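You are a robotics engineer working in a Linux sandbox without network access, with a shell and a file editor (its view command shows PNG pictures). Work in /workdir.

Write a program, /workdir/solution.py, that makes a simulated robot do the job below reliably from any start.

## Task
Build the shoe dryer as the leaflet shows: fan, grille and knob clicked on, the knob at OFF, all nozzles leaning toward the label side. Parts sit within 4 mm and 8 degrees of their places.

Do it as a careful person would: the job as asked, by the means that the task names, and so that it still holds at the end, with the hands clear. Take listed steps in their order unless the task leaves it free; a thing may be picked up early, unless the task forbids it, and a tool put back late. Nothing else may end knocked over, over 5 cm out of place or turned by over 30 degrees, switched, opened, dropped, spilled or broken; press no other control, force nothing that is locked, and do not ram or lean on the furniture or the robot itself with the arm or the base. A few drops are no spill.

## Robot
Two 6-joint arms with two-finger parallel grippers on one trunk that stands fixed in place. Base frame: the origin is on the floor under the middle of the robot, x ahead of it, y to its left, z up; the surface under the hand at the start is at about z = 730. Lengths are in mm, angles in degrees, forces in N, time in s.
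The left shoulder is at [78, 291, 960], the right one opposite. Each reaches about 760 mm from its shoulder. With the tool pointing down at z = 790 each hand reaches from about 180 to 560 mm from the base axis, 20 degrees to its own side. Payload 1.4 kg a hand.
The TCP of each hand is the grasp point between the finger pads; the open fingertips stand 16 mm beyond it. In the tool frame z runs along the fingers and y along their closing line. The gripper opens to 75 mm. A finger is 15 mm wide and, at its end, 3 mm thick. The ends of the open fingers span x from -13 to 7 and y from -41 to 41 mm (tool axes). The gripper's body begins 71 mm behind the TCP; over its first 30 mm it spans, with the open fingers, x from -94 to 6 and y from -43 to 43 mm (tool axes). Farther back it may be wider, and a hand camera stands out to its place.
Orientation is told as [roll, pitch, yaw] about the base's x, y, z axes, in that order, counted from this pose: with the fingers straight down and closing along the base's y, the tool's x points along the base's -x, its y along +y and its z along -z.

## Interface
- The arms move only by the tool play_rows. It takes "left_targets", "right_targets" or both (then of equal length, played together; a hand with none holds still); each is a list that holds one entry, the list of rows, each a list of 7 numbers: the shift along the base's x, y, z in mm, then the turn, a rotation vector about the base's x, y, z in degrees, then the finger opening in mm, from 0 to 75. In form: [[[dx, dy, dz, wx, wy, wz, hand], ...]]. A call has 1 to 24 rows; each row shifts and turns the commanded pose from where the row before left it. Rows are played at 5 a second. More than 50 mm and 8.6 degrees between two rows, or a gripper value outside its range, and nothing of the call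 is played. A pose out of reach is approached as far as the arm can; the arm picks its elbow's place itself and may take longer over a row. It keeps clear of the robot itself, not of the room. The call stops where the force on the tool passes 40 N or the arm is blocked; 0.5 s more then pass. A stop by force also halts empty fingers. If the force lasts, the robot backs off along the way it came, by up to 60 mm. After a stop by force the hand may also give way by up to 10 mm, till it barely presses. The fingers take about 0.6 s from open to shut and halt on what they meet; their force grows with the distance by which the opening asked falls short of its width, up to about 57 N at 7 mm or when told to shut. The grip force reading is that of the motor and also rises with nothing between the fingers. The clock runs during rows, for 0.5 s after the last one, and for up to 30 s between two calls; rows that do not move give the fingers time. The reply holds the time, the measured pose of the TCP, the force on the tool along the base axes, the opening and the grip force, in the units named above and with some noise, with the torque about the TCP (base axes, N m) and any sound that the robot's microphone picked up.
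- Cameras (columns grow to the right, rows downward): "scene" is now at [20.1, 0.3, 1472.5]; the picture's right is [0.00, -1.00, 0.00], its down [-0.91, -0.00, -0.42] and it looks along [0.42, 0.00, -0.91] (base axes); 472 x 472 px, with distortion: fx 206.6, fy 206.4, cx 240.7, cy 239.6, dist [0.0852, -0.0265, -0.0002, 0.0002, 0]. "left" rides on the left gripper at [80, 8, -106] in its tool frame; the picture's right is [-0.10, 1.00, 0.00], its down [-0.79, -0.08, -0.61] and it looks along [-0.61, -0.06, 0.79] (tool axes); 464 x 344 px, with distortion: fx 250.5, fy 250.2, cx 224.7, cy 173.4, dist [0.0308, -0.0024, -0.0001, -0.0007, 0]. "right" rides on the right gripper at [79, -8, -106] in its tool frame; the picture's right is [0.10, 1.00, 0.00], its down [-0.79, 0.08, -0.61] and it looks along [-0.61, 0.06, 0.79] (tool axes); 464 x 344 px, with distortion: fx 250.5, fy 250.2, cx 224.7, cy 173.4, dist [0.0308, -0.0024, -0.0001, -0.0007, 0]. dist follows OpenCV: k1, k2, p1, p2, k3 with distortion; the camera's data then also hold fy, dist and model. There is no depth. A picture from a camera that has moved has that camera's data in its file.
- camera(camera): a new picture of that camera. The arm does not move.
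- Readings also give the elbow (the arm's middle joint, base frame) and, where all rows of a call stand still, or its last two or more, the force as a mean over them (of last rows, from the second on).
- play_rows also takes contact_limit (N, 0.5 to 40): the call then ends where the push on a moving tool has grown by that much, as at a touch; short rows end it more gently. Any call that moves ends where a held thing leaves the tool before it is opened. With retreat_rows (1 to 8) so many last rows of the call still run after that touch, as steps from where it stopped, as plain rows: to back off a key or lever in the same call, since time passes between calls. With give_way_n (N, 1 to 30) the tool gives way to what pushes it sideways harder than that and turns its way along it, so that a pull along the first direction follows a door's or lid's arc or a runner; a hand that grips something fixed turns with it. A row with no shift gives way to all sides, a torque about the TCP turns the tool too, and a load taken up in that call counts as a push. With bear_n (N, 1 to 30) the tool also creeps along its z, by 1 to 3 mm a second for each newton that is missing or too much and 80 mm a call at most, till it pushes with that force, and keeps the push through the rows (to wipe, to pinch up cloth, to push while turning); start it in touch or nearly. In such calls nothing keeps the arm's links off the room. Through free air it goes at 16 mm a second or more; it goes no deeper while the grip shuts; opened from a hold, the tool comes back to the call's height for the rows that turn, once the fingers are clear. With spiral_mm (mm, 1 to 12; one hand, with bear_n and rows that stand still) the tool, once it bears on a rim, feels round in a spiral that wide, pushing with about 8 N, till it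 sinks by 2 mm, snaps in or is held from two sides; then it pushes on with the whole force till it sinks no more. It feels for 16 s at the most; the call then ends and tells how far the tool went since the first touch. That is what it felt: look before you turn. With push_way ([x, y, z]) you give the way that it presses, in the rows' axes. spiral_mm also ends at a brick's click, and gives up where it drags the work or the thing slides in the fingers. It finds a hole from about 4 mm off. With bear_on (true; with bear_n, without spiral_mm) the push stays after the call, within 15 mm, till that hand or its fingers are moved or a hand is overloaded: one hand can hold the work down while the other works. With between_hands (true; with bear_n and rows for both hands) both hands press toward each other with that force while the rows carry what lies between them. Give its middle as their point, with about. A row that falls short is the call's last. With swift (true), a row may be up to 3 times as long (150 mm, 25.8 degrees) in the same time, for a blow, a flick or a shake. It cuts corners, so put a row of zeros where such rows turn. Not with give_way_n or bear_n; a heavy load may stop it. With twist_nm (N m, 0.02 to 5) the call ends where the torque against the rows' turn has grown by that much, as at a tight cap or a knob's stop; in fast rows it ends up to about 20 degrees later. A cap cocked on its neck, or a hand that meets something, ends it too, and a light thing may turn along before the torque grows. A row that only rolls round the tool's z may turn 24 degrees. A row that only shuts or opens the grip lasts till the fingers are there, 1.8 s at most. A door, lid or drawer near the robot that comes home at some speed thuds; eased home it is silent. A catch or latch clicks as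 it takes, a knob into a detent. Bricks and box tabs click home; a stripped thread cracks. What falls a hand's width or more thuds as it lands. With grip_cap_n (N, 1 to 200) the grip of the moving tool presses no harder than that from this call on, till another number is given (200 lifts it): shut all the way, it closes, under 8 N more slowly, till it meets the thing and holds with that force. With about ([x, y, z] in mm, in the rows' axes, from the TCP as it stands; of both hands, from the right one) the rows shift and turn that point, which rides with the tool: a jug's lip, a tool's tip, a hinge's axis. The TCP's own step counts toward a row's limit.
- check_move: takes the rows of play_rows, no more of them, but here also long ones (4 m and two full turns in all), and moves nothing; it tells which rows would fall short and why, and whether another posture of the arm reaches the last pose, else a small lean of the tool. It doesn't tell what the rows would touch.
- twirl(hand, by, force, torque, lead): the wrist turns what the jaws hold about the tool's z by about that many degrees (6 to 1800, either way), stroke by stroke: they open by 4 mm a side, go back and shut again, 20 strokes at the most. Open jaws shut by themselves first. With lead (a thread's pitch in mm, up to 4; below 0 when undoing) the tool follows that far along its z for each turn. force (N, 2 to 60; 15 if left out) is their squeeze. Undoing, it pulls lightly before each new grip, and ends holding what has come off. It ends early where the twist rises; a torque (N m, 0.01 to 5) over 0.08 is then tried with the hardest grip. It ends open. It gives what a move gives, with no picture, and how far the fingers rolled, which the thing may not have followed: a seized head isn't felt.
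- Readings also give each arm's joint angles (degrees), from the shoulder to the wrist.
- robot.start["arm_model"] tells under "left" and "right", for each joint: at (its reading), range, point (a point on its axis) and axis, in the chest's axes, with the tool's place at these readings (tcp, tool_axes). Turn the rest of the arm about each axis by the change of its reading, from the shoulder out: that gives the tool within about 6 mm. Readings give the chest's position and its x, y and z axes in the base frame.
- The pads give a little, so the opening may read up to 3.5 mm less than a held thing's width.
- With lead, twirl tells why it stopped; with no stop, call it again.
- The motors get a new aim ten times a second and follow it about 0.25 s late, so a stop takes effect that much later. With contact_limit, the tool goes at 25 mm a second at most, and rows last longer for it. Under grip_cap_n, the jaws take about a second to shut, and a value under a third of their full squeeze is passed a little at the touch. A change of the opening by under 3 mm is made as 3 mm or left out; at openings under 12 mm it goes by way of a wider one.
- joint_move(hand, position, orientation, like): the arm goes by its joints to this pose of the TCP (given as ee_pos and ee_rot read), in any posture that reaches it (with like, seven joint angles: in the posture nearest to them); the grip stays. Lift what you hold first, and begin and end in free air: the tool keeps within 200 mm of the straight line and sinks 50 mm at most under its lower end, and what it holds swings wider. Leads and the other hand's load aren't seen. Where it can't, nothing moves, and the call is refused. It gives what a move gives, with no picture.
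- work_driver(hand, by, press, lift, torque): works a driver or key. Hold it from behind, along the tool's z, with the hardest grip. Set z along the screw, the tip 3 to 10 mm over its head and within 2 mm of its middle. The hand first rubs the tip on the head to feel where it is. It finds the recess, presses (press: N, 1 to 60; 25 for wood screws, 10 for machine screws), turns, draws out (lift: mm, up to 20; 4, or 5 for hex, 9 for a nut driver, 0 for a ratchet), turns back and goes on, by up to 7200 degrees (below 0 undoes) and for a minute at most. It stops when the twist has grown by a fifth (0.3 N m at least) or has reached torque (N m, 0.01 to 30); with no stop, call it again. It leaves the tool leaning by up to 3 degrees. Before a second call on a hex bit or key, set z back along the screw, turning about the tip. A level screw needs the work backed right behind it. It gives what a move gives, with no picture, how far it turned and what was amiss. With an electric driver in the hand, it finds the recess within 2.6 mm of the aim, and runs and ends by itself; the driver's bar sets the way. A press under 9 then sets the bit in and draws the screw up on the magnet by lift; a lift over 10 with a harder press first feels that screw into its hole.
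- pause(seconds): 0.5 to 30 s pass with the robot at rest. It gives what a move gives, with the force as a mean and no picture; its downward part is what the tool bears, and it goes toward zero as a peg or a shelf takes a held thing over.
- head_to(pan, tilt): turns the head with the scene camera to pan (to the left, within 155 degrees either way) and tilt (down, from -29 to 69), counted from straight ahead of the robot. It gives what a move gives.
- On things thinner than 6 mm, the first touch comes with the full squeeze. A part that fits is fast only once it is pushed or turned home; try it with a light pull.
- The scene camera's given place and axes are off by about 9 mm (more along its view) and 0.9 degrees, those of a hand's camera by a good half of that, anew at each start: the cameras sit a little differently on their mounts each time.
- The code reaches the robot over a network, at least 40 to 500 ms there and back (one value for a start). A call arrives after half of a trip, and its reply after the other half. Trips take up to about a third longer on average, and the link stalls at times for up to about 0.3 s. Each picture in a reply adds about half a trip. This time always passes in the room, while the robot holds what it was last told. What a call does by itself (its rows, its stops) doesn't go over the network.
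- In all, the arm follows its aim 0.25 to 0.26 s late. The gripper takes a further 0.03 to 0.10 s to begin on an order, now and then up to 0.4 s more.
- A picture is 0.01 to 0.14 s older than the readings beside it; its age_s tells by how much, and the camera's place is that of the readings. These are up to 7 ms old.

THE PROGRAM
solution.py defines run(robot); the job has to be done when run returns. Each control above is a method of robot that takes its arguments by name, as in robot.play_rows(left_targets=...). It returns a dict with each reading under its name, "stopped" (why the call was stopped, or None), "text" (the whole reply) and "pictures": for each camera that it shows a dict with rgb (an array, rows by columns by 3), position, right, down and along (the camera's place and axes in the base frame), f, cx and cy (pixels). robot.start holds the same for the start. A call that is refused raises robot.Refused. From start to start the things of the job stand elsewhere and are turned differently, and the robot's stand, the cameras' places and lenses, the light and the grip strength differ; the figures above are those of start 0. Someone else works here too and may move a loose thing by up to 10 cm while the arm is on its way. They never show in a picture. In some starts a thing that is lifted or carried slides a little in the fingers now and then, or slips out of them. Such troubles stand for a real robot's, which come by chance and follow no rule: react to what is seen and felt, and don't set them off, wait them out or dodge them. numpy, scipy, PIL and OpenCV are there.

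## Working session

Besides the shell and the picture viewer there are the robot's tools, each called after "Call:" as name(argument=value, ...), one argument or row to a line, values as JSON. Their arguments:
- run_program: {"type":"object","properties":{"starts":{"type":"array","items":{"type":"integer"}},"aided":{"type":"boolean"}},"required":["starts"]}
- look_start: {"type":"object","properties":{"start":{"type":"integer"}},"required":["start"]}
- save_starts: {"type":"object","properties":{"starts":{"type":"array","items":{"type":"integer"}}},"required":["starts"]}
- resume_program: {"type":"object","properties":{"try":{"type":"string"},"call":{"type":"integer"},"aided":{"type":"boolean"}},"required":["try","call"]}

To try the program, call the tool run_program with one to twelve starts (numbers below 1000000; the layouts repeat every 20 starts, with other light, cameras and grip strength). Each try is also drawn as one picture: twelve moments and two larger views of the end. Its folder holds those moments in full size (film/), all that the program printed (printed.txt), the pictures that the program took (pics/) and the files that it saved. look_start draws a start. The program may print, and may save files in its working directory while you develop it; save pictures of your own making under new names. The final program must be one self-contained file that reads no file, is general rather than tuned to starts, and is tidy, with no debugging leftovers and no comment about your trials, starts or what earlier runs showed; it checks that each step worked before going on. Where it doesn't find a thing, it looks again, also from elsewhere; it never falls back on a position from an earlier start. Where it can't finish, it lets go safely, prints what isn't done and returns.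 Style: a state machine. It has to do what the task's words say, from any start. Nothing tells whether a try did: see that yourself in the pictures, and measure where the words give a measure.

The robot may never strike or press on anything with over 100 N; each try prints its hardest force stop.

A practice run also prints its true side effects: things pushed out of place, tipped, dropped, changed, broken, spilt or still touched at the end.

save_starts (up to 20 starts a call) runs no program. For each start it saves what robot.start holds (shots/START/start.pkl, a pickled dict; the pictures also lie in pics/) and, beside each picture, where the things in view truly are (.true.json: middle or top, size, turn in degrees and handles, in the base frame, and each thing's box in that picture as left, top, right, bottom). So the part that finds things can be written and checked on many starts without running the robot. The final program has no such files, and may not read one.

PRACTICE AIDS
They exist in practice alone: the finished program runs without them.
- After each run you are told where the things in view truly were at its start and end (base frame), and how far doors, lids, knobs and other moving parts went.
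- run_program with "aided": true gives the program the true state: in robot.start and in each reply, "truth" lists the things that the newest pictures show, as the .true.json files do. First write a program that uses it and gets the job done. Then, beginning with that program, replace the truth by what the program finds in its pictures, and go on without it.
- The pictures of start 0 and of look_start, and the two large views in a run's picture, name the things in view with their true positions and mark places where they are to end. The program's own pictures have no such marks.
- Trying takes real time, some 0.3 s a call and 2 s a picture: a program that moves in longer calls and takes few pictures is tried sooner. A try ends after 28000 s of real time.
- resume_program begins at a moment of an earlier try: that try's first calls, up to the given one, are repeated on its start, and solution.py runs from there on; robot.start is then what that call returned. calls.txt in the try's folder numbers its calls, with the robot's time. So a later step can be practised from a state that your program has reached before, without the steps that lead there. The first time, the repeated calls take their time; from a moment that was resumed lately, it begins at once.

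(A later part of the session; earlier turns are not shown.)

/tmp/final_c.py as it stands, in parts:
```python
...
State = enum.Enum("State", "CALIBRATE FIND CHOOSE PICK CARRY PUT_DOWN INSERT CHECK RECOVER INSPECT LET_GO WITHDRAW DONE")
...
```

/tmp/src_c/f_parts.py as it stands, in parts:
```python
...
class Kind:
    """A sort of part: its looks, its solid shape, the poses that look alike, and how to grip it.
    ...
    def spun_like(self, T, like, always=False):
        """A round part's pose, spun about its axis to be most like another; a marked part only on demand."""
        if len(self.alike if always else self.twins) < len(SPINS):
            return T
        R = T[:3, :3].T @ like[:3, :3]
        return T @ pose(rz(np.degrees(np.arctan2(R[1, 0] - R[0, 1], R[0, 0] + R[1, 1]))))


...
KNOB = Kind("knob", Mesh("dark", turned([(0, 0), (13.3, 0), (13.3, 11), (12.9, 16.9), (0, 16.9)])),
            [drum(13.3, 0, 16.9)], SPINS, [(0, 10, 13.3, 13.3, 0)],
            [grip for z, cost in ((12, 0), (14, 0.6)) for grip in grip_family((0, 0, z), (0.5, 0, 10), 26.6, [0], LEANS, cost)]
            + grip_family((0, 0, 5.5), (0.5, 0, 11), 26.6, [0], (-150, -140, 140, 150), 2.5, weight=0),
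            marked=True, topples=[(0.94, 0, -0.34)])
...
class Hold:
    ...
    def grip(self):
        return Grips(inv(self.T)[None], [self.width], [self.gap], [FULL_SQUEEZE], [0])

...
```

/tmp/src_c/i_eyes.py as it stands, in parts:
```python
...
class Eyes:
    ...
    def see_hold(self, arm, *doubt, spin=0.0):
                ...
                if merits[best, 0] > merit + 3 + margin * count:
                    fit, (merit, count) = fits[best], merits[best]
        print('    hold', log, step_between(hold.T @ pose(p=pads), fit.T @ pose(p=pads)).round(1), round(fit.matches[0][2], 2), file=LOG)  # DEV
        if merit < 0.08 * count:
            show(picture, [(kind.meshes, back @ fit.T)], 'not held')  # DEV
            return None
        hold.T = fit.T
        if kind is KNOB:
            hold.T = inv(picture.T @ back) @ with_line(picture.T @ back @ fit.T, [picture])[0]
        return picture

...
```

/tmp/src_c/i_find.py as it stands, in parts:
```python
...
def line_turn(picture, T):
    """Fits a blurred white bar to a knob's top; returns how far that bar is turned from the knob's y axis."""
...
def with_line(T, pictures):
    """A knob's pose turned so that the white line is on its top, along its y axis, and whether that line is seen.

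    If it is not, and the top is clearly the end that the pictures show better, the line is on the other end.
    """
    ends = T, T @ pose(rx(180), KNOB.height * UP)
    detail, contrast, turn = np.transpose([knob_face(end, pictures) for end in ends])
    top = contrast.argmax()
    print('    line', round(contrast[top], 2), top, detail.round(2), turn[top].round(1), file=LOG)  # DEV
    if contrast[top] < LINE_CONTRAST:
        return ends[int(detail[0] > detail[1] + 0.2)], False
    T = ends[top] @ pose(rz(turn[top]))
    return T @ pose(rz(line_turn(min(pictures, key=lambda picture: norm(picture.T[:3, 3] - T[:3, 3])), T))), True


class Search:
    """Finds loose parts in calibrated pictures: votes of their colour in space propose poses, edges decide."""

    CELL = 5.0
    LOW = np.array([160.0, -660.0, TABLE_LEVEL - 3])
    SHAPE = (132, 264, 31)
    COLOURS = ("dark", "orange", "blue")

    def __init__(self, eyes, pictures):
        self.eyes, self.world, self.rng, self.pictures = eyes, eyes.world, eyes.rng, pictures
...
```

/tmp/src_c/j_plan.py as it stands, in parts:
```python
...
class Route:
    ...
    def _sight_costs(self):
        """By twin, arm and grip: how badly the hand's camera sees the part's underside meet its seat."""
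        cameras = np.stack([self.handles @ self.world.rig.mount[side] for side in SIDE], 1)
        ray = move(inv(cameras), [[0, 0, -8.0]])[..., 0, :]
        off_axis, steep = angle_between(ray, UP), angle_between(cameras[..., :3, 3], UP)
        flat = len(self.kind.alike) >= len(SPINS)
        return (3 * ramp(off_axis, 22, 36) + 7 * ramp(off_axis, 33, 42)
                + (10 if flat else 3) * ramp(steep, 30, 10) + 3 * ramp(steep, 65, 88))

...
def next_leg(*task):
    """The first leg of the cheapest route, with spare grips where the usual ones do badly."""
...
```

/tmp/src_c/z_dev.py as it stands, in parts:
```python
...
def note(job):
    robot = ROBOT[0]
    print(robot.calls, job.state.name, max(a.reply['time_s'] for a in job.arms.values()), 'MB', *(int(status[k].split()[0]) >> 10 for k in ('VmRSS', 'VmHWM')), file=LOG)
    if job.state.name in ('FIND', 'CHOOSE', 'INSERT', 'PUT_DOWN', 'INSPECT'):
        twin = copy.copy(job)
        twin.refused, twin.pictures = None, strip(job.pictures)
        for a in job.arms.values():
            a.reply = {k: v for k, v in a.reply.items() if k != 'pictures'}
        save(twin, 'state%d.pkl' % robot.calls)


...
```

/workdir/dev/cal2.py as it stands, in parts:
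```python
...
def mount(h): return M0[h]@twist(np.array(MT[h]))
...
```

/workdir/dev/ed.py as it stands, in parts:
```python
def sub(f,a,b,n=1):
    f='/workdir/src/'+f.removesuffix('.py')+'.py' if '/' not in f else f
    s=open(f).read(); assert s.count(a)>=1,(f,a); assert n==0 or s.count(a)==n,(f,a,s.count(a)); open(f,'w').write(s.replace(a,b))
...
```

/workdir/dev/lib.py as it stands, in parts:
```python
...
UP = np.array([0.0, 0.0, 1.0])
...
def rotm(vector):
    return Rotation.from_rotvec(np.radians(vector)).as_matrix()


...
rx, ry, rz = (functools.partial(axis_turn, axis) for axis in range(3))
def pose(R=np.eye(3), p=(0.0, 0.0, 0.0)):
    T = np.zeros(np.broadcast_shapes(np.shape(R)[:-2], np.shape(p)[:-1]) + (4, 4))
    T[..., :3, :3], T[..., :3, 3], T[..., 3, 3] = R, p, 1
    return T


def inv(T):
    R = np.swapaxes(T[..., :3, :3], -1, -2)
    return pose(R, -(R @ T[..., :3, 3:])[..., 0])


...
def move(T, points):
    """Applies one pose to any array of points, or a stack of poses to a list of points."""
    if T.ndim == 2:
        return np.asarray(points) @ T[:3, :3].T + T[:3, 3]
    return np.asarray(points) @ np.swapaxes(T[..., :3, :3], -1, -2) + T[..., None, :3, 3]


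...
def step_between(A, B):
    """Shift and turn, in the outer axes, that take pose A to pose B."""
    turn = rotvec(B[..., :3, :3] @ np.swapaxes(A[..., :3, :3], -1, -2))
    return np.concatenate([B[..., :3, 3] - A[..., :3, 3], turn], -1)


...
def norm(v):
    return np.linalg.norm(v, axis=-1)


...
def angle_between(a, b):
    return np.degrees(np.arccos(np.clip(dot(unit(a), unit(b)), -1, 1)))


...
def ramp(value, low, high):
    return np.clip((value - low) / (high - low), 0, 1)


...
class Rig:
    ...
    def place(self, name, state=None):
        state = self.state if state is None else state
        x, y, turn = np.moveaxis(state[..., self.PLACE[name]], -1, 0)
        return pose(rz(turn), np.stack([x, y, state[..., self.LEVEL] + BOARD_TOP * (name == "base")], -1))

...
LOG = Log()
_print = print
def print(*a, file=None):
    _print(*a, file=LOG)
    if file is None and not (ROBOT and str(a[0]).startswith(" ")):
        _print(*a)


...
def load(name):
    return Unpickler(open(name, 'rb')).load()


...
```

```bash
cd /workdir && sed -n 44,125p src/f_parts.py; cat dev/setbacks.txt; ls dev/x*.py; sed -n 1,40p src/l_job.py
```

```text
    """

    def __init__(self, name, mesh, stacks, twins, waists, grips, squeeze=FULL_SQUEEZE, marked=False, topples=()):
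        self.name, self.colour, self.meshes, self.squeeze, self.waists = name, mesh.colour, [mesh], squeeze, np.array(waists)
        self.twins = self.alike = twins
        self.hulls = [Hull(np.vstack(rings)) for rings in stacks]
        self.verts = np.vstack([hull.verts for hull in self.hulls])
        self.centre, self.radius, self.height = mesh.centre, mesh.radius, self.verts[:, 2].max()
        cells = box(*(np.arange(low - 9, high + 10, 2) for low, high in zip(self.verts.min(0), self.verts.max(0))))
        depth = self.distance(cells)
        self.mass_centre = cells[depth < 0].mean(0) * (0, 1, 1)
        skin, halo = cells[(depth < -1) & (depth > -3)], cells[(depth > 5) & (depth < 8)]
        self.skin, self.halo = skin[thinned(skin, self.radius / 6)], halo[thinned(halo, 2 + self.radius / 5)]
        self.corners = self.verts[thinned(self.verts, 2.5)]
        self.rests = self._rests()
        self.tipped = [shifted(self._tipped(turn_onto(unit(np.array(up)), UP)), 4 * UP) for up in topples]
        if marked:
            grips, self.twins = [(twin @ tool, *rest) for twin in twins for tool, *rest in grips], twins[:1]
        self.grips = self.usable(Grips(*map(np.array, zip(*grips))))

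    def distance(self, points):
        return np.min([hull.distance(points) for hull in self.hulls], 0)

    def usable(self, grips):
        """The grips in which the part is clear of the open gripper, and touches only the pads of the closed one."""
        for share, margin in ((1, 1.5), (0, -2.5)):
            spheres = gripper_spheres(grips.widths + share * grips.gaps)
            gaps = [(self.distance(move(T, s[:, :3])) - s[:, 3]).min() for T, s in zip(grips.tools, spheres)]
            grips = grips.only(np.array(gaps) > margin)
        return grips._replace(squeezes=np.minimum(grips.squeezes, self.squeeze))

    def grips_at(self, T):
        """The usual grips; for a lying part also those across its waists with level fingers."""
        if abs(T[2, 2]) > 0.85 or len(self.twins) >= len(SPINS):
            return self.grips
        turn = heading(T[2, :2])
        turns = [turn, turn + 180] if len(self.twins) == 1 else [turn]
        level = [grip for y, z, a, b, tilt in self.waists if tilt < 20
                 for grip in grip_family((0, y, z), (-1, 0, 8), 2 * norm(rz(turn)[:2, 1] * (a, b)), turns, range(-120, 121, 10), 2.0)]
        return self.grips.joined(self.usable(Grips(*map(np.array, zip(*level)))))

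    def spare_grips(self, count=90000):
        """Grips across the waists from all ways, with the fingers barely open, down to a hold by their very tips.

        An oval gripped askew wants to turn, and one that bulges beyond the fingertips wants to pop out.
        """
        rng = np.random.default_rng(0)
        y, z, a, b, tilt = rng.choice(self.waists, count).T
        ways, depths = unit(rng.normal(size=(count, 3))), rng.uniform(7, 16 + b / 4)
        closing = unit(np.cross(ways, UP)) * rng.choice([-1, 1], (count, 1))
        tools = pose(np.stack([np.cross(closing, ways), closing, ways], -1), -ways * depths[:, None])
        half = norm(closing[:, :2] * np.c_[a, b])
        askew = (a * a - b * b) * abs(closing[:, 0] * closing[:, 1]) / half
        wedge = sum(np.maximum(depths + 2.5 + way * askew - 16, 0) for way in (1, -1)) * half ** 3 / (a * b) ** 2
        grips = Grips(rng.choice(self.twins, count) @ pose(rx(tilt), np.c_[0 * y, y, z]) @ tools, 2 * half, np.full(count, NARROW_GAP),
                      np.where(wedge > 0.1, 20, FULL_SQUEEZE), 2.5 + 14 * wedge + 35 * askew / half + tilt / 25)
        return grips.only((wedge < 0.85) & (askew < 0.3 * half))

    def _rests(self):
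        """Poses in which the part stays put on level ground at z = 0, with its mass over the origin."""
        verts = self.verts - self.mass_centre
        faces, downs = ConvexHull(verts).equations, [-UP]
        for face in faces[np.argsort(-faces[:, 3])]:
            lowest = (faces[faces[:, :3] @ face[:3] > 0.94, 3] < face[3] + 0.01).all()
            nudged = (turn_onto(UP, face[:3]) @ SPINS[:, :3, :3] @ ry(8))[..., 2]
            steady = lowest and (nudged @ verts.T).max(1).min() > -face[3] - 0.7
            if steady and (self.twins[:, :3, :3] @ face[:3] @ np.transpose(downs)).max() < 0.85:
                downs.append(unit(face[:3] * (abs(face[:3]) > 0.09)))
        turns = np.array([turn_onto(down, -UP) for down in downs])
        rests = pose(turns, -turns @ self.mass_centre)
        return shifted(rests, -move(rests, self.verts)[..., 2].min(1)[:, None] * UP)

    def rests_like(self, up):
        """The rests and then the tipped poses; those of a round part rolled so that a given side of it is up.

        A round part that is far from upright gets a pose that is tipped so little that it falls flat.
        """
        if len(self.alike) < len(SPINS):
            return np.array([*self.rests, *self.tipped])
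        rests = np.array([*self.rests, *([self._tipped(ry(40))] if up[2] < 0.6 else []), *(self.tipped if up[2] < -0.6 else [])])
        return rests @ pose(rz(heading(rests[:, 2]) - heading(up)))

45
dev/x1.py
dev/x2.py
dev/x5.py
dev/x_knob.py
# ---------------------------------------------------------------- the state machine

State = enum.Enum("State", "CALIBRATE FIND CHOOSE PICK CARRY PUT_DOWN INSERT CHECK RECOVER INSPECT LET_GO WITHDRAW DONE")


class Job:
    """Each state is a method of the same name that returns the next state; a setback leads to RECOVER."""

    SETBACKS_PER_SEAT = 28
    SETBACKS_IN_ALL = 60
    SETBACKS_IN_ALL = int(open('/workdir/dev/setbacks.txt').read())  # DEV

    def __init__(self, robot):
        self.rng = np.random.default_rng(0)
        self.rig = Rig(robot.start)
        self.world = World(self.rig)
        self.arms = {side: Arm(robot, self.world, side, self.rng) for side in SIDE}
        self.eyes = Eyes(robot, self.world, self.arms, self.rng)
        self.hands = Hands(self.world, self.arms, self.eyes)
        self.refused = robot.Refused
        self.steps = leaflet_steps()
        self.seats = [seat for step in self.steps for seat in step]
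        self.world.parts = [Part(kind) for kind in KINDS for seat in self.seats if seat.kind is kind]
        self.state, self.setbacks, self.calibrated, self.searches = State.CALIBRATE, 0, False, 0
        self.seat = self.part = self.leg = None
        self.pictures, self.shunned = [], []

    def run(self):
        while self.state is not State.DONE:
            note(self)  # DEV
            try:
                self.state = getattr(self, self.state.name.lower())()
            except (Setback, self.refused) as setback:
                print(f"{self.state.name}: {setback}")
                self.setbacks += 1
                self.state = self.after_setback()
        for seat in self.seats:
            if seat.part is None:
                print(f"Not done: a {seat.kind.name} is not fitted.")
            elif seat.askew:
```

```bash
cd /workdir && grep -n "def spun_like" -A10 src/f_parts.py | cut -d- -f2- ; cat > /tmp/e1.py <<'E'
from ed import *
sub('f_parts.py','''        self.twins = self.alike = twins
''','''        self.twins, self.alike, self.marked = twins, twins, marked
''')
sub('j_plan.py','''        """By twin, arm and grip: how badly the hand's camera sees the part's underside meet its seat."""''','''        """By twin, arm and grip: how badly the hand's camera sees the part's underside meet its seat, and a mark on its top."""''')
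sub('j_plan.py','''                + (10 if flat else 3) * ramp(steep, 30, 10) + 3 * ramp(steep, 65, 88))''','''                + (10 if flat else 3) * ramp(steep, 30, 10) + 3 * ramp(steep, 65, 88) + 9 * self.kind.marked * ramp(steep, 52, 72))''')
sub('i_find.py','''    return T @ pose(rz(line_turn(min(pictures, key=lambda picture: norm(picture.T[:3, 3] - T[:3, 3])), T))), True
''','''    return T @ pose(rz(line_turn(min(pictures, key=lambda picture: norm(picture.T[:3, 3] - T[:3, 3])), T))), True


def toward_line(T, picture):
    """A held knob's pose turned toward its line; seen from low down between the fingers, that line tells only of a large turn."""
    seen = with_line(T, [picture])[0]
    turn = step_between(np.eye(4), inv(T) @ seen)[3:]
    steep = angle_between(move(inv(T), picture.T[:3, 3]) - KNOB.height * UP, UP)
    trust = max(ramp(steep, 70, 50), ramp(norm(turn), 8, 16))
    print('    toward', turn.round(1), round(float(steep), 1), round(float(trust), 2), file=LOG)  # DEV
    return seen if trust == 1 else T @ pose(rotm(trust * turn))
''')
sub('i_eyes.py','''            hold.T = inv(picture.T @ back) @ with_line(picture.T @ back @ fit.T, [picture])[0]''','''            hold.T = inv(picture.T @ back) @ toward_line(picture.T @ back @ kind.spun_like(fit.T, hold.first, True), picture)''')
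E
cd dev && sed -n 1,14p ed.py && PYTHONPATH=. python3 /tmp/e1.py && cd .. && python3 build.py && cat > dev/t105.py <<'E'
from t102 import *
lib.Kind.marked=False
for run in sys.argv[1:]:
    for f in sorted(glob.glob(f'/workdir/runs/{run}/state*.pkl'),key=lambda f:int(re.findall(r'state(\d+)',f)[0])):
        job=load(f)
        seat=job.steps[2][0]; part=next(p for p in job.world.parts if p.kind is KNOB)
        if job.state.name=='CHOOSE' and job.steps[1][0].part and not seat.part and part.T is not None:
            res=[]
            for m in (False,True):
                KNOB.marked=m
                leg=next_leg(job.world,part,job.rig.place('base')@seat.T,seat.depth,None,[])
                ch=min((c for c in lib.CHAINS if c),key=lambda c:c[0])
                st=angle_between((leg.grip@job.rig.mount[leg.side])[:3,3],UP)
                res.append((ch[0],len(ch[1])//2,ch[1][-1][0],ch[1][-1][2],'first steep',round(float(st))))
            lib._print(run,os.path.basename(f),*res)
E
cd dev && python3 t105.py 057_start88 057_start89 056_start86 055_start72 049_start43 049_start48 050_start57 056_start83 056_start85 057_start92
```

```text
147:    def spun_like(self, T, like, always=False):
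        """A round part's pose, spun about its axis to be most like another; a marked part only on demand."""
        if len(self.alike if always else self.twins) < len(SPINS):
            return T
        R = T[:3, :3].T @ like[:3, :3]
        return T @ pose(rz(np.degrees(np.arctan2(R[1, 0] - R[0, 1], R[0, 0] + R[1, 1]))))


def with_flips(twins, height):
    return np.concatenate([twins, twins @ pose(rx(180), height * UP)])

def sub(f,a,b,n=1):
    f='/workdir/src/'+f.removesuffix('.py')+'.py' if '/' not in f else f
    s=open(f).read(); assert s.count(a)>=1,(f,a); assert n==0 or s.count(a)==n,(f,a,s.count(a)); open(f,'w').write(s.replace(a,b))
def between(f,a,b,new):
    f='/workdir/src/'+f.removesuffix('.py')+'.py' if '/' not in f else f
    s=open(f).read(); i=s.index(a); j=s.index(b,i+len(a)) if b else len(s); open(f,'w').write(s[:i]+new+s[j:])
Still running in the background as job /tmp/bash_jobs.1000/1945de81838e (pid 13530).
```

```bash
sleep 20; cat /tmp/bash_jobs.1000/1945de81838e/stdout | tail -30; cat /tmp/bash_jobs.1000/1945de81838e/stderr; ps aux --sort=-%cpu | head -5 | cut -c1-200
```

```text
147:    def spun_like(self, T, like, always=False):
        """A round part's pose, spun about its axis to be most like another; a marked part only on demand."""
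        if len(self.alike if always else self.twins) < len(SPINS):
            return T
        R = T[:3, :3].T @ like[:3, :3]
        return T @ pose(rz(np.degrees(np.arctan2(R[1, 0] - R[0, 1], R[0, 0] + R[1, 1]))))


def with_flips(twins, height):
    return np.concatenate([twins, twins @ pose(rx(180), height * UP)])

def sub(f,a,b,n=1):
    f='/workdir/src/'+f.removesuffix('.py')+'.py' if '/' not in f else f
    s=open(f).read(); assert s.count(a)>=1,(f,a); assert n==0 or s.count(a)==n,(f,a,s.count(a)); open(f,'w').write(s.replace(a,b))
def between(f,a,b,new):
    f='/workdir/src/'+f.removesuffix('.py')+'.py' if '/' not in f else f
    s=open(f).read(); i=s.index(a); j=s.index(b,i+len(a)) if b else len(s); open(f,'w').write(s[:i]+new+s[j:])
USER       PID %CPU %MEM    VSZ   RSS TTY      STAT START   TIME COMMAND
root         1  0.4  0.3  65436 13504 ?        S<Ll Jan01   3:52 /process_api --firecracker-init --addr 0.0.0.0:2024 --max-ws-buffer-size 32768 --block-local-connections --log-vsock-port 5002 --contro
root     11562  0.4  0.0      0     0 ?        I    02:19   0:56 [kdamond.0]
```

```bash
kill -- -$(cat /tmp/bash_jobs.1000/1945de81838e/pid); cd /workdir/dev && sed -i 's/                KNOB.marked=m/                KNOB.marked=m; t0=time.time()/; s/round(float(st))))/round(float(st)),round(time.time()-t0)))/' t105.py && export OMP_NUM_THREADS=1 OPENBLAS_NUM_THREADS=1 && (timeout 280 python3 -u t105.py 057_start88 057_start89 056_start86 055_start72 > /tmp/o1 2>&1 & timeout 280 python3 -u t105.py 049_start43 049_start48 050_start57 056_start83 056_start85 057_start92 > /tmp/o2 2>&1; wait); cat /tmp/o1 /tmp/o2
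```

```text
057_start88 state443.pkl (5.1, 1, 'right', 40, 'first steep', 68, 0) (8.6, 1, 'right', 30, 'first steep', 58, 0)
057_start88 state489.pkl (1.9, 1, 'right', 30, 'first steep', 58, 0) (3.2, 1, 'right', 20, 'first steep', 49, 0)
057_start89 state237.pkl (1.8, 1, 'right', 20, 'first steep', 49, 0) (1.8, 1, 'right', 20, 'first steep', 49, 0)
057_start89 state294.pkl (1.8, 1, 'right', 20, 'first steep', 49, 0) (1.8, 1, 'right', 20, 'first steep', 49, 0)
056_start86 state266.pkl (35.3, 2, 'left', 31, 'first steep', 147, 62) (35.3, 2, 'left', 31, 'first steep', 147, 63)
056_start86 state329.pkl (35.2, 2, 'right', 40, 'first steep', 147, 68) (35.2, 2, 'right', 40, 'first steep', 147, 67)
056_start86 state336.pkl (3.2, 1, 'right', 20, 'first steep', 50, 1) (3.2, 1, 'right', 20, 'first steep', 50, 1)
049_start43 state296.pkl (1.3, 1, 'right', 20, 'first steep', 51, 0) (1.3, 1, 'right', 20, 'first steep', 51, 0)
049_start43 state359.pkl (1.3, 1, 'right', 20, 'first steep', 51, 0) (1.3, 1, 'right', 20, 'first steep', 51, 0)
049_start48 state370.pkl (11.2, 2, 'right', 30, 'first steep', 59, 8) (12.3, 2, 'right', 20, 'first steep', 50, 7)
049_start48 state417.pkl (2.1, 1, 'right', 30, 'first steep', 59, 0) (3.2, 1, 'right', 20, 'first steep', 50, 0)
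050_start57 state270.pkl (19.4, 1, 'left', 43, 'first steep', 113, 13) (19.4, 1, 'left', 43, 'first steep', 113, 12)
050_start57 state354.pkl (19.4, 1, 'left', 43, 'first steep', 113, 13) (19.4, 1, 'left', 43, 'first steep', 113, 13)
050_start57 state402.pkl (1.8, 1, 'right', 20, 'first steep', 53, 0) (2.1, 1, 'right', 20, 'first steep', 53, 0)
056_start83 state354.pkl (1.2, 1, 'right', 20, 'first steep', 49, 0) (1.2, 1, 'right', 20, 'first steep', 49, 0)
056_start83 state449.pkl (1.2, 1, 'right', 20, 'first steep', 49, 0) (1.2, 1, 'right', 20, 'first steep', 49, 0)
056_start85 state270.pkl (1.3, 1, 'right', 20, 'first steep', 50, 0) (1.3, 1, 'right', 20, 'first steep', 50, 0)
056_start85 state332.pkl (1.3, 1, 'right', 20, 'first steep', 50, 0) (1.3, 1, 'right', 20, 'first steep', 50, 0)
057_start92 state270.pkl (21.4, 1, 'right', 30, 'first steep', 101, 11) (21.4, 1, 'right', 30, 'first steep', 101, 11)
057_start92 state308.pkl (21.4, 1, 'right', 30, 'first steep', 101, 10) (21.4, 1, 'right', 30, 'first steep', 101, 10)
057_start92 state377.pkl (21.4, 1, 'right', 30, 'first steep', 101, 10) (21.4, 1, 'right', 30, 'first steep', 101, 10)
057_start92 state424.pkl (19.9, 2, 'left', 60, 'first steep', 12, 25) (21.7, 1, 'right', 44, 'first steep', 7, 29)
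057_start92 state466.pkl (1.3, 1, 'right', 10, 'first steep', 43, 0) (1.3, 1, 'right', 10, 'first steep', 43, 0)
```

```bash
cd /workdir && sed -i 's/9 \* self.kind.marked \* ramp(steep, 52, 72)/9 * self.kind.marked * ramp(steep, 45, 65)/' src/j_plan.py && cat > dev/x6.py <<'E'
job.steps = [[job.steps[2][0]]]
job.inspect = lambda: State.LET_GO
job.seats = job.steps[0]
job.run()
E
sed -i 's/^        save(twin, /        twin.__dict__.pop("inspect", None); save(twin, /' src/z_dev.py; echo x6.py > dev/experiment.txt && python3 build.py dev
```

```text
(no output)
```

Call:
run_program(
  starts=[108,88,89,43,86,92,72,48],
)

```text
start 108: the program ran to its end; ended at 1023 s after 671 calls; force stops 0; side effects: none; picture: runs/060_start108/film.png
truly, at the start (base frame, mm): white dryer base middle [546.0, -88.0, 775.0], turned -2.0 degrees; blue air filter middle [337.0, 104.0, 747.0], turned -119.0 degrees; short air tube middle [618.0, 182.0, 777.0], turned 126.0 degrees; small orange nozzle middle [407.0, 139.0, 771.0], turned 93.0 degrees; short air tube middle [636.0, -281.0, 777.0], turned -56.0 degrees; small orange nozzle middle [416.0, -287.0, 771.0], turned 110.0 degrees; long air tube middle [672.0, 298.0, 795.0], turned -54.0 degrees; large orange nozzle middle [447.0, 251.0, 780.0], turned -144.0 degrees; long air tube middle [353.0, -377.0, 805.0], turned -98.0 degrees; large orange nozzle middle [479.0, -372.0, 780.0], turned -125.0 degrees; black fan rotor middle [446.0, 364.0, 754.0], turned 133.0 degrees; grey fan grille middle [320.0, -112.0, 749.0], turned 78.0 degrees; black timer knob middle [368.0, -208.0, 748.0], turned -162.0 degrees; brown work board middle [485.0, -52.0, 744.0], turned -91.0 degrees
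truly, at the end (base frame, mm): white dryer base middle [547.0, -88.0, 775.0], turned -2.0 degrees; blue air filter middle [337.0, 104.0, 747.0], turned -119.0 degrees; short air tube middle [618.0, 182.0, 777.0], turned 126.0 degrees; small orange nozzle middle [407.0, 139.0, 771.0], turned 93.0 degrees; short air tube middle [636.0, -281.0, 777.0], turned -56.0 degrees; small orange nozzle middle [416.0, -287.0, 771.0], turned 110.0 degrees; long air tube middle [672.0, 298.0, 795.0], turned -54.0 degrees; large orange nozzle middle [447.0, 251.0, 780.0], turned -144.0 degrees; long air tube middle [353.0, -377.0, 805.0], turned -98.0 degrees; large orange nozzle middle [479.0, -372.0, 780.0], turned -125.0 degrees; black fan rotor middle [446.0, 364.0, 754.0], turned 133.0 degrees; grey fan grille middle [319.0, -112.0, 748.0], turned 79.0 degrees; black timer knob middle [589.0, -131.0, 809.0], turned -3.0 degrees
INSERT: the base is not where it was
INSERT: the base is not where it was
INSERT: the base is not where it was
INSERT: the base is not where it was
INSERT: the base is not where it was

start 88: the program ran to its end; ended at 437 s after 274 calls; force stops 0; side effects: none; picture: runs/060_start88/film.png
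truly, at the start (base frame, mm): white dryer base middle [546.0, -88.0, 775.0], turned -2.0 degrees; blue air filter middle [337.0, 104.0, 747.0], turned -119.0 degrees; short air tube middle [618.0, 182.0, 777.0], turned 126.0 degrees; small orange nozzle middle [407.0, 139.0, 771.0], turned 93.0 degrees; short air tube middle [636.0, -281.0, 777.0], turned -56.0 degrees; small orange nozzle middle [416.0, -287.0, 771.0], turned 110.0 degrees; long air tube middle [672.0, 298.0, 795.0], turned -54.0 degrees; large orange nozzle middle [447.0, 251.0, 780.0], turned -144.0 degrees; long air tube middle [353.0, -377.0, 805.0], turned -98.0 degrees; large orange nozzle middle [479.0, -372.0, 780.0], turned -125.0 degrees; black fan rotor middle [446.0, 364.0, 754.0], turned 133.0 degrees; grey fan grille middle [320.0, -112.0, 749.0], turned 78.0 degrees; black timer knob middle [368.0, -208.0, 748.0], turned -162.0 degrees; brown work board middle [485.0, -52.0, 744.0], turned -91.0 degrees
truly, at the end (base frame, mm): white dryer base middle [546.0, -88.0, 775.0], turned -2.0 degrees; blue air filter middle [337.0, 104.0, 747.0], turned -119.0 degrees; short air tube middle [617.0, 182.0, 777.0], turned 126.0 degrees; small orange nozzle middle [407.0, 139.0, 771.0], turned 93.0 degrees; short air tube middle [636.0, -281.0, 777.0], turned -56.0 degrees; small orange nozzle middle [416.0, -287.0, 771.0], turned 110.0 degrees; long air tube middle [672.0, 298.0, 795.0], turned -54.0 degrees; large orange nozzle middle [447.0, 251.0, 780.0], turned -144.0 degrees; long air tube middle [353.0, -377.0, 805.0], turned -98.0 degrees; large orange nozzle middle [479.0, -372.0, 780.0], turned -125.0 degrees; black fan rotor middle [446.0, 364.0, 754.0], turned 133.0 degrees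; grey fan grille middle [320.0, -112.0, 749.0], turned 78.0 degrees; black timer knob middle [589.0, -131.0, 809.0], turned -5.0 degrees

start 89: the program ran to its end; ended at 405 s after 216 calls; force stops 0; side effects: none; picture: runs/060_start89/film.png
truly, at the start (base frame, mm): white dryer base middle [535.0, 20.0, 775.0], turned -90.0 degrees; blue air filter middle [393.0, -132.0, 747.0], turned -28.0 degrees; short air tube middle [550.0, 335.0, 777.0], turned 111.0 degrees; small orange nozzle middle [532.0, 252.0, 771.0], turned 141.0 degrees; short air tube middle [702.0, -270.0, 743.0], turned -82.0 degrees; small orange nozzle middle [481.0, -173.0, 771.0], turned -76.0 degrees; long air tube middle [661.0, 352.0, 795.0], turned -129.0 degrees; large orange nozzle middle [425.0, 326.0, 784.0], turned -180.0 degrees; long air tube middle [371.0, -378.0, 805.0], turned 98.0 degrees; large orange nozzle middle [510.0, -261.0, 780.0], turned -19.0 degrees; black fan rotor middle [346.0, 383.0, 754.0], turned 44.0 degrees; grey fan grille middle [380.0, -32.0, 749.0], turned -90.0 degrees; black timer knob middle [323.0, -140.0, 748.0], turned 35.0 degrees
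truly, at the end (base frame, mm): white dryer base middle [535.0, 20.0, 775.0], turned -90.0 degrees; blue air filter middle [393.0, -132.0, 747.0], turned -28.0 degrees; short air tube middle [550.0, 335.0, 777.0], turned 111.0 degrees; small orange nozzle middle [532.0, 252.0, 771.0], turned 141.0 degrees; short air tube middle [702.0, -270.0, 743.0], turned -82.0 degrees; small orange nozzle middle [481.0, -173.0, 771.0], turned -76.0 degrees; long air tube middle [661.0, 352.0, 795.0], turned -129.0 degrees; large orange nozzle middle [425.0, 326.0, 784.0], turned -180.0 degrees; long air tube middle [371.0, -378.0, 805.0], turned 98.0 degrees; large orange nozzle middle [510.0, -261.0, 780.0], turned -19.0 degrees; black fan rotor middle [346.0, 383.0, 754.0], turned 44.0 degrees; grey fan grille middle [380.0, -32.0, 749.0], turned -90.0 degrees; black timer knob middle [493.0, -24.0, 809.0], turned -91.0 degrees

start 43: the program ran to its end; ended at 380 s after 206 calls; force stops 0; side effects: none; picture: runs/060_start43/film.png
truly, at the start (base frame, mm): white dryer base middle [544.0, -44.0, 775.0], turned -96.0 degrees; blue air filter middle [324.0, 174.0, 747.0], turned -16.0 degrees; short air tube middle [624.0, 261.0, 777.0], turned 171.0 degrees; small orange nozzle middle [493.0, 238.0, 771.0], turned -94.0 degrees; short air tube middle [543.0, -283.0, 777.0], turned -34.0 degrees; small orange nozzle middle [417.0, -262.0, 775.0], turned -91.0 degrees; long air tube middle [624.0, 194.0, 805.0], turned -156.0 degrees; large orange nozzle middle [493.0, 324.0, 780.0], turned -86.0 degrees; long air tube middle [382.0, -417.0, 805.0], turned -124.0 degrees; large orange nozzle middle [469.0, -389.0, 756.0], turned -18.0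 degrees; black fan rotor middle [343.0, 306.0, 754.0], turned 55.0 degrees; grey fan grille middle [355.0, -56.0, 749.0], turned -2.0 degrees; black timer knob middle [345.0, -186.0, 748.0], turned -83.0 degrees; brown work board middle [466.0, -33.0, 744.0], turned -91.0 degrees
truly, at the end (base frame, mm): white dryer base middle [544.0, -44.0, 775.0], turned -96.0 degrees; blue air filter middle [324.0, 174.0, 747.0], turned -16.0 degrees; short air tube middle [624.0, 261.0, 777.0], turned 171.0 degrees; small orange nozzle middle [493.0, 238.0, 771.0], turned -94.0 degrees; short air tube middle [543.0, -283.0, 777.0], turned -34.0 degrees; small orange nozzle middle [417.0, -262.0, 775.0], turned -91.0 degrees; long air tube middle [625.0, 194.0, 805.0], turned -156.0 degrees; large orange nozzle middle [493.0, 324.0, 780.0], turned -86.0 degrees; long air tube middle [382.0, -417.0, 805.0], turned -124.0 degrees; large orange nozzle middle [469.0, -389.0, 756.0], turned -18.0 degrees; black fan rotor middle [344.0, 306.0, 754.0], turned 55.0 degrees; grey fan grille middle [355.0, -56.0, 749.0], turned -2.0 degrees; black timer knob middle [498.0, -84.0, 809.0], turned -94.0 degrees

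start 86: the program ran to its end; ended at 554 s after 300 calls; force stops 0; side effects: none; picture: runs/060_start86/film.png
truly, at the start (base frame, mm): white dryer base middle [500.0, 74.0, 775.0], turned -92.0 degrees; blue air filter middle [475.0, 296.0, 747.0], turned 138.0 degrees; short air tube middle [551.0, 454.0, 777.0], turned 0.0 degrees; small orange nozzle middle [380.0, 344.0, 771.0], turned 3.0 degrees; short air tube middle [612.0, -292.0, 767.0], turned -31.0 degrees; small orange nozzle middle [477.0, -125.0, 771.0], turned 111.0 degrees; long air tube middle [520.0, 388.0, 805.0], turned 1.0 degrees; large orange nozzle middle [383.0, 472.0, 780.0], turned -25.0 degrees; long air tube middle [533.0, -336.0, 805.0], turned 20.0 degrees; large orange nozzle middle [371.0, -303.0, 780.0], turned 129.0 degrees; black fan rotor middle [457.0, 463.0, 754.0], turned -126.0 degrees; grey fan grille middle [343.0, 27.0, 749.0], turned -92.0 degrees; black timer knob middle [264.0, -34.0, 743.0], turned -108.0 degrees; brown work board middle [445.0, 75.0, 744.0], turned -92.0 degrees
truly, at the end (base frame, mm): white dryer base middle [500.0, 74.0, 775.0], turned -92.0 degrees; blue air filter middle [475.0, 296.0, 747.0], turned 138.0 degrees; short air tube middle [551.0, 454.0, 777.0], turned 0.0 degrees; small orange nozzle middle [380.0, 344.0, 771.0], turned 3.0 degrees; short air tube middle [612.0, -292.0, 767.0], turned -31.0 degrees; small orange nozzle middle [477.0, -125.0, 771.0], turned 111.0 degrees; long air tube middle [520.0, 388.0, 805.0], turned 1.0 degrees; large orange nozzle middle [383.0, 472.0, 780.0], turned -25.0 degrees; long air tube middle [533.0, -336.0, 805.0], turned 20.0 degrees; large orange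 nozzle middle [371.0, -303.0, 780.0], turned 129.0 degrees; black fan rotor middle [457.0, 463.0, 754.0], turned -126.0 degrees; grey fan grille middle [343.0, 27.0, 749.0], turned -92.0 degrees; black timer knob middle [456.0, 31.0, 809.0], turned -92.0 degrees

start 92: the program ran to its end; ended at 382 s after 232 calls; force stops 0; side effects: none; picture: runs/060_start92/film.png
truly, at the start (base frame, mm): white dryer base middle [489.0, -85.0, 775.0], turned -92.0 degrees; blue air filter middle [325.0, 175.0, 747.0], turned 53.0 degrees; short air tube middle [562.0, 169.0, 777.0], turned 110.0 degrees; small orange nozzle middle [471.0, 141.0, 771.0], turned 169.0 degrees; short air tube middle [572.0, -297.0, 777.0], turned -116.0 degrees; small orange nozzle middle [462.0, -332.0, 771.0], turned 27.0 degrees; long air tube middle [595.0, 279.0, 805.0], turned 178.0 degrees; large orange nozzle middle [365.0, 263.0, 780.0], turned 148.0 degrees; long air tube middle [569.0, -477.0, 805.0], turned -163.0 degrees; large orange nozzle middle [436.0, -469.0, 780.0], turned -44.0 degrees; black fan rotor middle [318.0, 60.0, 754.0], turned 126.0 degrees; grey fan grille middle [296.0, -150.0, 749.0], turned -91.0 degrees; black timer knob middle [262.0, -261.0, 745.0], turned 91.0 degrees; brown work board middle [434.0, -83.0, 744.0], turned -92.0 degrees
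truly, at the end (base frame, mm): white dryer base middle [489.0, -85.0, 775.0], turned -92.0 degrees; blue air filter middle [325.0, 175.0, 747.0], turned 53.0 degrees; short air tube middle [562.0, 169.0, 777.0], turned 110.0 degrees; small orange nozzle middle [471.0, 141.0, 771.0], turned 169.0 degrees; short air tube middle [572.0, -297.0, 777.0], turned -116.0 degrees; small orange nozzle middle [462.0, -332.0, 771.0], turned 27.0 degrees; long air tube middle [595.0, 280.0, 805.0], turned 178.0 degrees; large orange nozzle middle [365.0, 263.0, 780.0], turned 148.0 degrees; long air tube middle [569.0, -477.0, 805.0], turned -163.0 degrees; large orange nozzle middle [436.0, -469.0, 780.0], turned -44.0 degrees; black fan rotor middle [318.0, 60.0, 754.0], turned 126.0 degrees; grey fan grille middle [296.0, -150.0, 749.0], turned -91.0 degrees; black timer knob middle [446.0, -128.0, 809.0], turned -92.0 degrees

start 72: the program ran to its end; ended at 593 s after 310 calls; force stops 0; side effects: none; picture: runs/060_start72/film.png
truly, at the start (base frame, mm): white dryer base middle [489.0, -85.0, 775.0], turned -92.0 degrees; blue air filter middle [325.0, 175.0, 747.0], turned 53.0 degrees; short air tube middle [562.0, 169.0, 777.0], turned 110.0 degrees; small orange nozzle middle [471.0, 141.0, 771.0], turned 169.0 degrees; short air tube middle [572.0, -297.0, 777.0], turned -116.0 degrees; small orange nozzle middle [462.0, -332.0, 771.0], turned 27.0 degrees; long air tube middle [595.0, 279.0, 805.0], turned 178.0 degrees; large orange nozzle middle [365.0, 263.0, 780.0], turned 148.0 degrees; long air tube middle [569.0, -477.0, 805.0], turned -163.0 degrees; large orange nozzle middle [436.0, -469.0, 780.0], turned -44.0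 degrees; black fan rotor middle [318.0, 60.0, 754.0], turned 126.0 degrees; grey fan grille middle [296.0, -150.0, 749.0], turned -91.0 degrees; black timer knob middle [262.0, -261.0, 745.0], turned 91.0 degrees; brown work board middle [434.0, -83.0, 744.0], turned -92.0 degrees
truly, at the end (base frame, mm): white dryer base middle [489.0, -85.0, 775.0], turned -92.0 degrees; blue air filter middle [325.0, 175.0, 747.0], turned 53.0 degrees; short air tube middle [562.0, 169.0, 777.0], turned 110.0 degrees; small orange nozzle middle [471.0, 141.0, 771.0], turned 169.0 degrees; short air tube middle [572.0, -297.0, 777.0], turned -116.0 degrees; small orange nozzle middle [462.0, -332.0, 771.0], turned 27.0 degrees; long air tube middle [595.0, 280.0, 805.0], turned 178.0 degrees; large orange nozzle middle [365.0, 263.0, 780.0], turned 148.0 degrees; long air tube middle [569.0, -477.0, 805.0], turned -163.0 degrees; large orange nozzle middle [436.0, -469.0, 780.0], turned -44.0 degrees; black fan rotor middle [318.0, 60.0, 754.0], turned 126.0 degrees; grey fan grille middle [296.0, -150.0, 749.0], turned -91.0 degrees; black timer knob middle [446.0, -128.0, 809.0], turned -92.0 degrees
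PICK: the knob is not where it was

start 48: the program ran to its end; ended at 415 s after 241 calls; force stops 0; side effects: none; picture: runs/060_start48/film.png
truly, at the start (base frame, mm): white dryer base middle [546.0, -88.0, 775.0], turned -2.0 degrees; blue air filter middle [337.0, 104.0, 747.0], turned -119.0 degrees; short air tube middle [618.0, 182.0, 777.0], turned 126.0 degrees; small orange nozzle middle [407.0, 139.0, 771.0], turned 93.0 degrees; short air tube middle [636.0, -281.0, 777.0], turned -56.0 degrees; small orange nozzle middle [416.0, -287.0, 771.0], turned 110.0 degrees; long air tube middle [672.0, 298.0, 795.0], turned -54.0 degrees; large orange nozzle middle [447.0, 251.0, 780.0], turned -144.0 degrees; long air tube middle [353.0, -377.0, 805.0], turned -98.0 degrees; large orange nozzle middle [479.0, -372.0, 780.0], turned -125.0 degrees; black fan rotor middle [446.0, 364.0, 754.0], turned 133.0 degrees; grey fan grille middle [320.0, -112.0, 749.0], turned 78.0 degrees; black timer knob middle [368.0, -208.0, 748.0], turned -162.0 degrees; brown work board middle [485.0, -52.0, 744.0], turned -91.0 degrees
truly, at the end (base frame, mm): white dryer base middle [546.0, -88.0, 775.0], turned -2.0 degrees; blue air filter middle [337.0, 104.0, 747.0], turned -119.0 degrees; short air tube middle [617.0, 182.0, 777.0], turned 126.0 degrees; small orange nozzle middle [407.0, 139.0, 771.0], turned 93.0 degrees; short air tube middle [636.0, -281.0, 777.0], turned -56.0 degrees; small orange nozzle middle [415.0, -287.0, 771.0], turned 110.0 degrees; long air tube middle [672.0, 298.0, 795.0], turned -54.0 degrees; large orange nozzle middle [447.0, 251.0, 780.0], turned -144.0 degrees; long air tube middle [353.0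, -377.0, 805.0], turned -98.0 degrees; large orange nozzle middle [479.0, -372.0, 780.0], turned -125.0 degrees; black fan rotor middle [446.0, 364.0, 754.0], turned 133.0 degrees; grey fan grille middle [320.0, -112.0, 749.0], turned 78.0 degrees; black timer knob middle [589.0, -131.0, 809.0], turned -5.0 degrees
```

```bash
cd /workdir && grep -a -v "order\|stir\|creep\|servo" runs/060_start108/log.txt | sed -n 18,110p | cut -c1-190; grep -n "def observe" -A50 src/e_rig.py | cut -d- -f2- | cut -c1-170
```

```text
  targets [[495, -395, 752], [450, -275, 757], [398, -271, 751], [395, -451, 751], [406, 169, 751], [410, 349, 751], [580, 346, 751], [705, -456, 751]]
    large nozzle [0.5, 0.23, 0.24] [ 485. -374.  781.]
195 CHOOSE 362.7 MB 301 362
   knob [(16.3, [('right', [375.0, -208.0, 739.0], 4), ('right', [547.0, -304.0, 741.0], 0), ('right', [547.0, -304.0, 741.0], 30), ('right', [595.0, -131.0, 801.0], 30)]), (16.3, [('right',
196 PICK 362.7 MB 301 362
    refit knob True 45 0.98 [-4.7 -2.7  0.   0.7  0.2 -0.3] 0.17
    shot 000 knob
    line 2.18 0 [1.89 0.  ] 2.9
    refit knob True 52 0.89 [ 3.2  1.7  0.5  0.1 -0.1  0.1] 0.19
    shot 001 knob
    line 2.02 0 [2.47 0.  ] 4.2
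    before [-3.1 -2.5 -1.4  0.1  0.4 -0.2]
    width 25.2 26.6 [-3.5 -2.6 -1.5 -0.1  0.5 -0.3]
    hold [(33, 37)] [-0.   0.1 -0.6 -0.8  0.1  0.1] 0.04
    line 1.64 0 [2.49 0.  ] 5.7
    toward [-0. -0.  1.] 35.1 1.0
215 CARRY 406.8 MB 303 362
   carry [(15.3, [('right', [595.0, -132.0, 801.0], 1), ('right', [547.0, -303.0, 741.0], 1), ('right', [547.0, -303.0, 741.0], 30), ('right', [595.0, -132.0, 801.0], 30)])]
215 PUT_DOWN 406.8 MB 303 362
    hold [(27, 37), (27, 36)] [ 0.   0.   0.  -0.  -0.1  0. ] 0.01
    line 1.33 0 [2.49 0.  ] 4.5
    toward [ 0.  -0.   0.3] 34.9 1.0
    refit knob True 42 0.96 [ 2.5 -2.6  0.4 -0.3 -2.5 -0.3] 0.27
    shot 002 knob
    line 2.08 0 [1.78 0.  ] 2.8
243 CHOOSE 441.3 MB 303 362
   knob [(8.0, [('right', [550.0, -306.0, 741.0], 32), ('right', [595.0, -132.0, 801.0], 30)])]
246 PICK 446.6 MB 303 362
    refit knob True 43 0.9 [ 2.9 -2.6  1.2 -0.4 -0.7  0.1] 0.17
    shot 003 knob
    line 1.29 0 [1.03 0.  ] -13.7
    refit knob True 52 0.77 [ 0.3 -0.3  0.5  0.1 -0.5  0. ] 0.24
    shot 004 knob
    line 1.0 0 [1.31 0.  ] -19.3
    before [-2.4 -0.7 -2.2  0.3  0.6  0.1]
    width 25.6 26.6 [-2.9 -0.7 -1.9  0.3  0.8  0.1]
    hold [(36, 39)] [-0.4  0.2 -1.   0.2 -0.7 -0. ] 0.14
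    line 0.79 0 [1.34 0.  ] -15.6
    toward [ 0.  -0.   4.9] 64.3 0.29
269 CARRY 470.9 MB 303 362
   carry [(6.4, [('right', [595.0, -132.0, 800.0], 30), ('right', [595.0, -132.0, 800.0], 30)])]
269 INSERT 470.9 MB 303 362
    hold [(28, 39), (28, 39)] [ 0.   0.1 -0.   0.1 -0.1 -0. ] 0.01
    line 0.56 0 [1.34 0.  ] -17.5
    toward [0.  0.  2.1] 64.2 0.29
INSERT: the base is not where it was
272 RECOVER 475.2 MB 303 362
    hold [(33, 38)] [ 0.5  0.2 -1.1  0.3  3.2  0. ] 0.31
    line 0.55 0 [1.2 0. ] -13.4
    toward [0.  0.  0.4] 67.6 0.12
273 CARRY 475.2 MB 303 362
   carry [(15.9, [('right', [595.0, -132.0, 800.0], 33), ('right', [547.0, -304.0, 740.0], 33), ('right', [547.0, -304.0, 740.0], 30), ('right', [595.0, -132.0, 800.0], 30)])]
273 PUT_DOWN 475.2 MB 303 362
    hold [(33, 38), (33, 38)] [ 0.  -0.  -0.1  0.2  0.  -0.1] 0.34
    line 0.74 0 [1.19 0.  ] -13.6
    toward [0.  0.  1.5] 67.7 0.12
    refit knob True 43 0.93 [ 4.4  0.2  1.6 -0.6 -3.6  0. ] 0.19
    shot 005 knob
    line 1.61 0 [1.1 0. ] -13.3
295 CHOOSE 504.5 MB 303 362
   knob [(9.0, [('right', [552.0, -303.0, 742.0], 33), ('right', [595.0, -132.0, 800.0], 30)])]
298 PICK 509.4 MB 303 362
    refit knob True 43 0.98 [-5.8 -0.7 -1.4  1.1  1.4  0.2] 0.04
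    shot 006 knob
    line 1.56 0 [1.09 0.  ] -8.3
    refit knob True 52 0.95 [-1.8  1.9 -0.7 -0.1  0.  -0.1] 0.06
    shot 007 knob
    line 1.25 0 [1.28 0.  ] -6.6
    before [ 1.4 -0.3  1.3  0.2 -0.6 -0.1]
    width 25.6 26.6 [ 2.2  0.   2.4  0.3 -0.6 -0.1]
    hold [(17, 35), (17, 35), (18, 36)] [-0.3  0.2 -0.9 -0.2  1.2 -0. ] 0.07
    line 0.97 0 [1.2 0. ] -8.9
    toward [-0.  -0.  -0.9] 66.6 0.17
320 CARRY 533.6 MB 303 362
   carry [(12.6, [('right', [595.0, -132.0, 800.0], 31), ('right', [595.0, -132.0, 800.0], 31)])]
320 INSERT 533.6 MB 303 362
    hold [(27, 35), (28, 36)] [ 0.   0.1 -0.  -0.   0.5  0. ] 0.01
    line 0.62 0 [1.18 0.  ] -12.0
    toward [-0.  -0.  -6.9] 67.1 0.14
    base [(True, 'base', 229, 0.46, 5.4, 2.78)]
    seen 233 0.5 [-1.6  0.3  0.4 -0.3 -0.4 -0.1]
    shot 008 hover
    seen 260 0.51 [-1.7 -0.6  0.6 -0.4 -0.7 -1.1]
    shot 009 hover
    seen 255 0.55 [-1.5 -1.3  0.9 -0.4 -0.7 -1.2]
    shot 010 hover
    seen 260 0.52 [-1.6 -1.3  0.4 -0.4 -0.6 -1.1]
    shot 011 hover
   pressed [-3.  -2.   9.4] 5.0
   try (0, 0) False [-2.9 -2.2 11. ]
    hold [(26, 34), (27, 35)] [-0.   0.  -0.   0.   0.3 -0. ] 0.02
    line 0.62 0 [1.16 0.  ] -13.1
    toward [-0.  -0.  -6.3] 67.5 0.13
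134:    def observe(self, picture, name, others, rng, least):
        """Learns from a fixture in a picture. Tells whether it fits at least so well, or None if out of view."""
        states = self.state + np.vstack([np.zeros(self.SIZE), 0.01 * np.eye(self.SIZE)])
        seen = inv(self.camera(picture, states)) @ self.place(name, states)
        slopes = untwist(inv(seen[0]) @ seen[1:]).T / 0.01
        coarse = 3 if picture.camera == "scene" or name == "leaflet" else 1
        meshes, T = FIXTURES[name].meshes, seen[0]
        sample = Match(picture, meshes[:1], T, 2, others, spacing=6)
        if len(sample.points) < 20:
            return None
        noise = spread_about(sample.points.mean(0), *coarse * np.array([0.3, 0.3, 0.4, 0.1, 0.1, 0.07]))
        doubt = slopes @ self.doubt @ slopes.T + noise
        pull = sample.slopes(T)
        blur = np.sqrt(np.percentile(dot(pull @ doubt, pull), 90))
        start = search_pose(picture, meshes[:1], T, 2 * doubt, rng) if blur > 1.5 else T
        fit = Fit([(picture, np.eye(4), others, 0.01)], meshes, start, doubt, (6, 4, 3, 2, 2), T)
        change = untwist(inv(T) @ fit.T)
        surprise = change @ np.linalg.solve(doubt, change)
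        self.note = name, fit.count, *np.round([fit.quality, surprise, blur], 2).tolist()  # DEV
        if fit.count < 30:
            return None
        if fit.quality < least or surprise > 45:
            return False
        gain = self.doubt @ slopes.T @ np.linalg.inv(doubt)
        self.state += gain @ change
        self.doubt -= gain @ (doubt - fit.doubt) @ gain.T
        self.doubt = (self.doubt + self.doubt.T) / 2
        return True


# ---------------------------------------------------------------- the table seen from above

PLAN_STEP = 4.0
PLAN_X = np.arange(100, 1000, PLAN_STEP)
PLAN_Y = np.arange(-760, 760, PLAN_STEP)


def plan_points(z):
    x, y = np.meshgrid(PLAN_X, PLAN_Y, indexing="ij")
    return np.dstack([x, y, z + 0 * x])


def search_plan(picture, tone, z, patches, turns):
    """Place and heading at which weighted level polygons suit a tone of the picture best."""
    uv = picture.project(plan_points(z))
    plan = ((picture.sample(tone, uv) - 0.5) * picture.sees(uv)).astype(np.float32)
    half = int(max(norm(polygon[:, :2]).max() for polygon, _ in patches) / PLAN_STEP) + 1
    best = (-np.inf,)
    for turn in turns:
        pattern = np.zeros((2 * half + 1,) * 2, np.float32)
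        for polygon, weight in patches:
```

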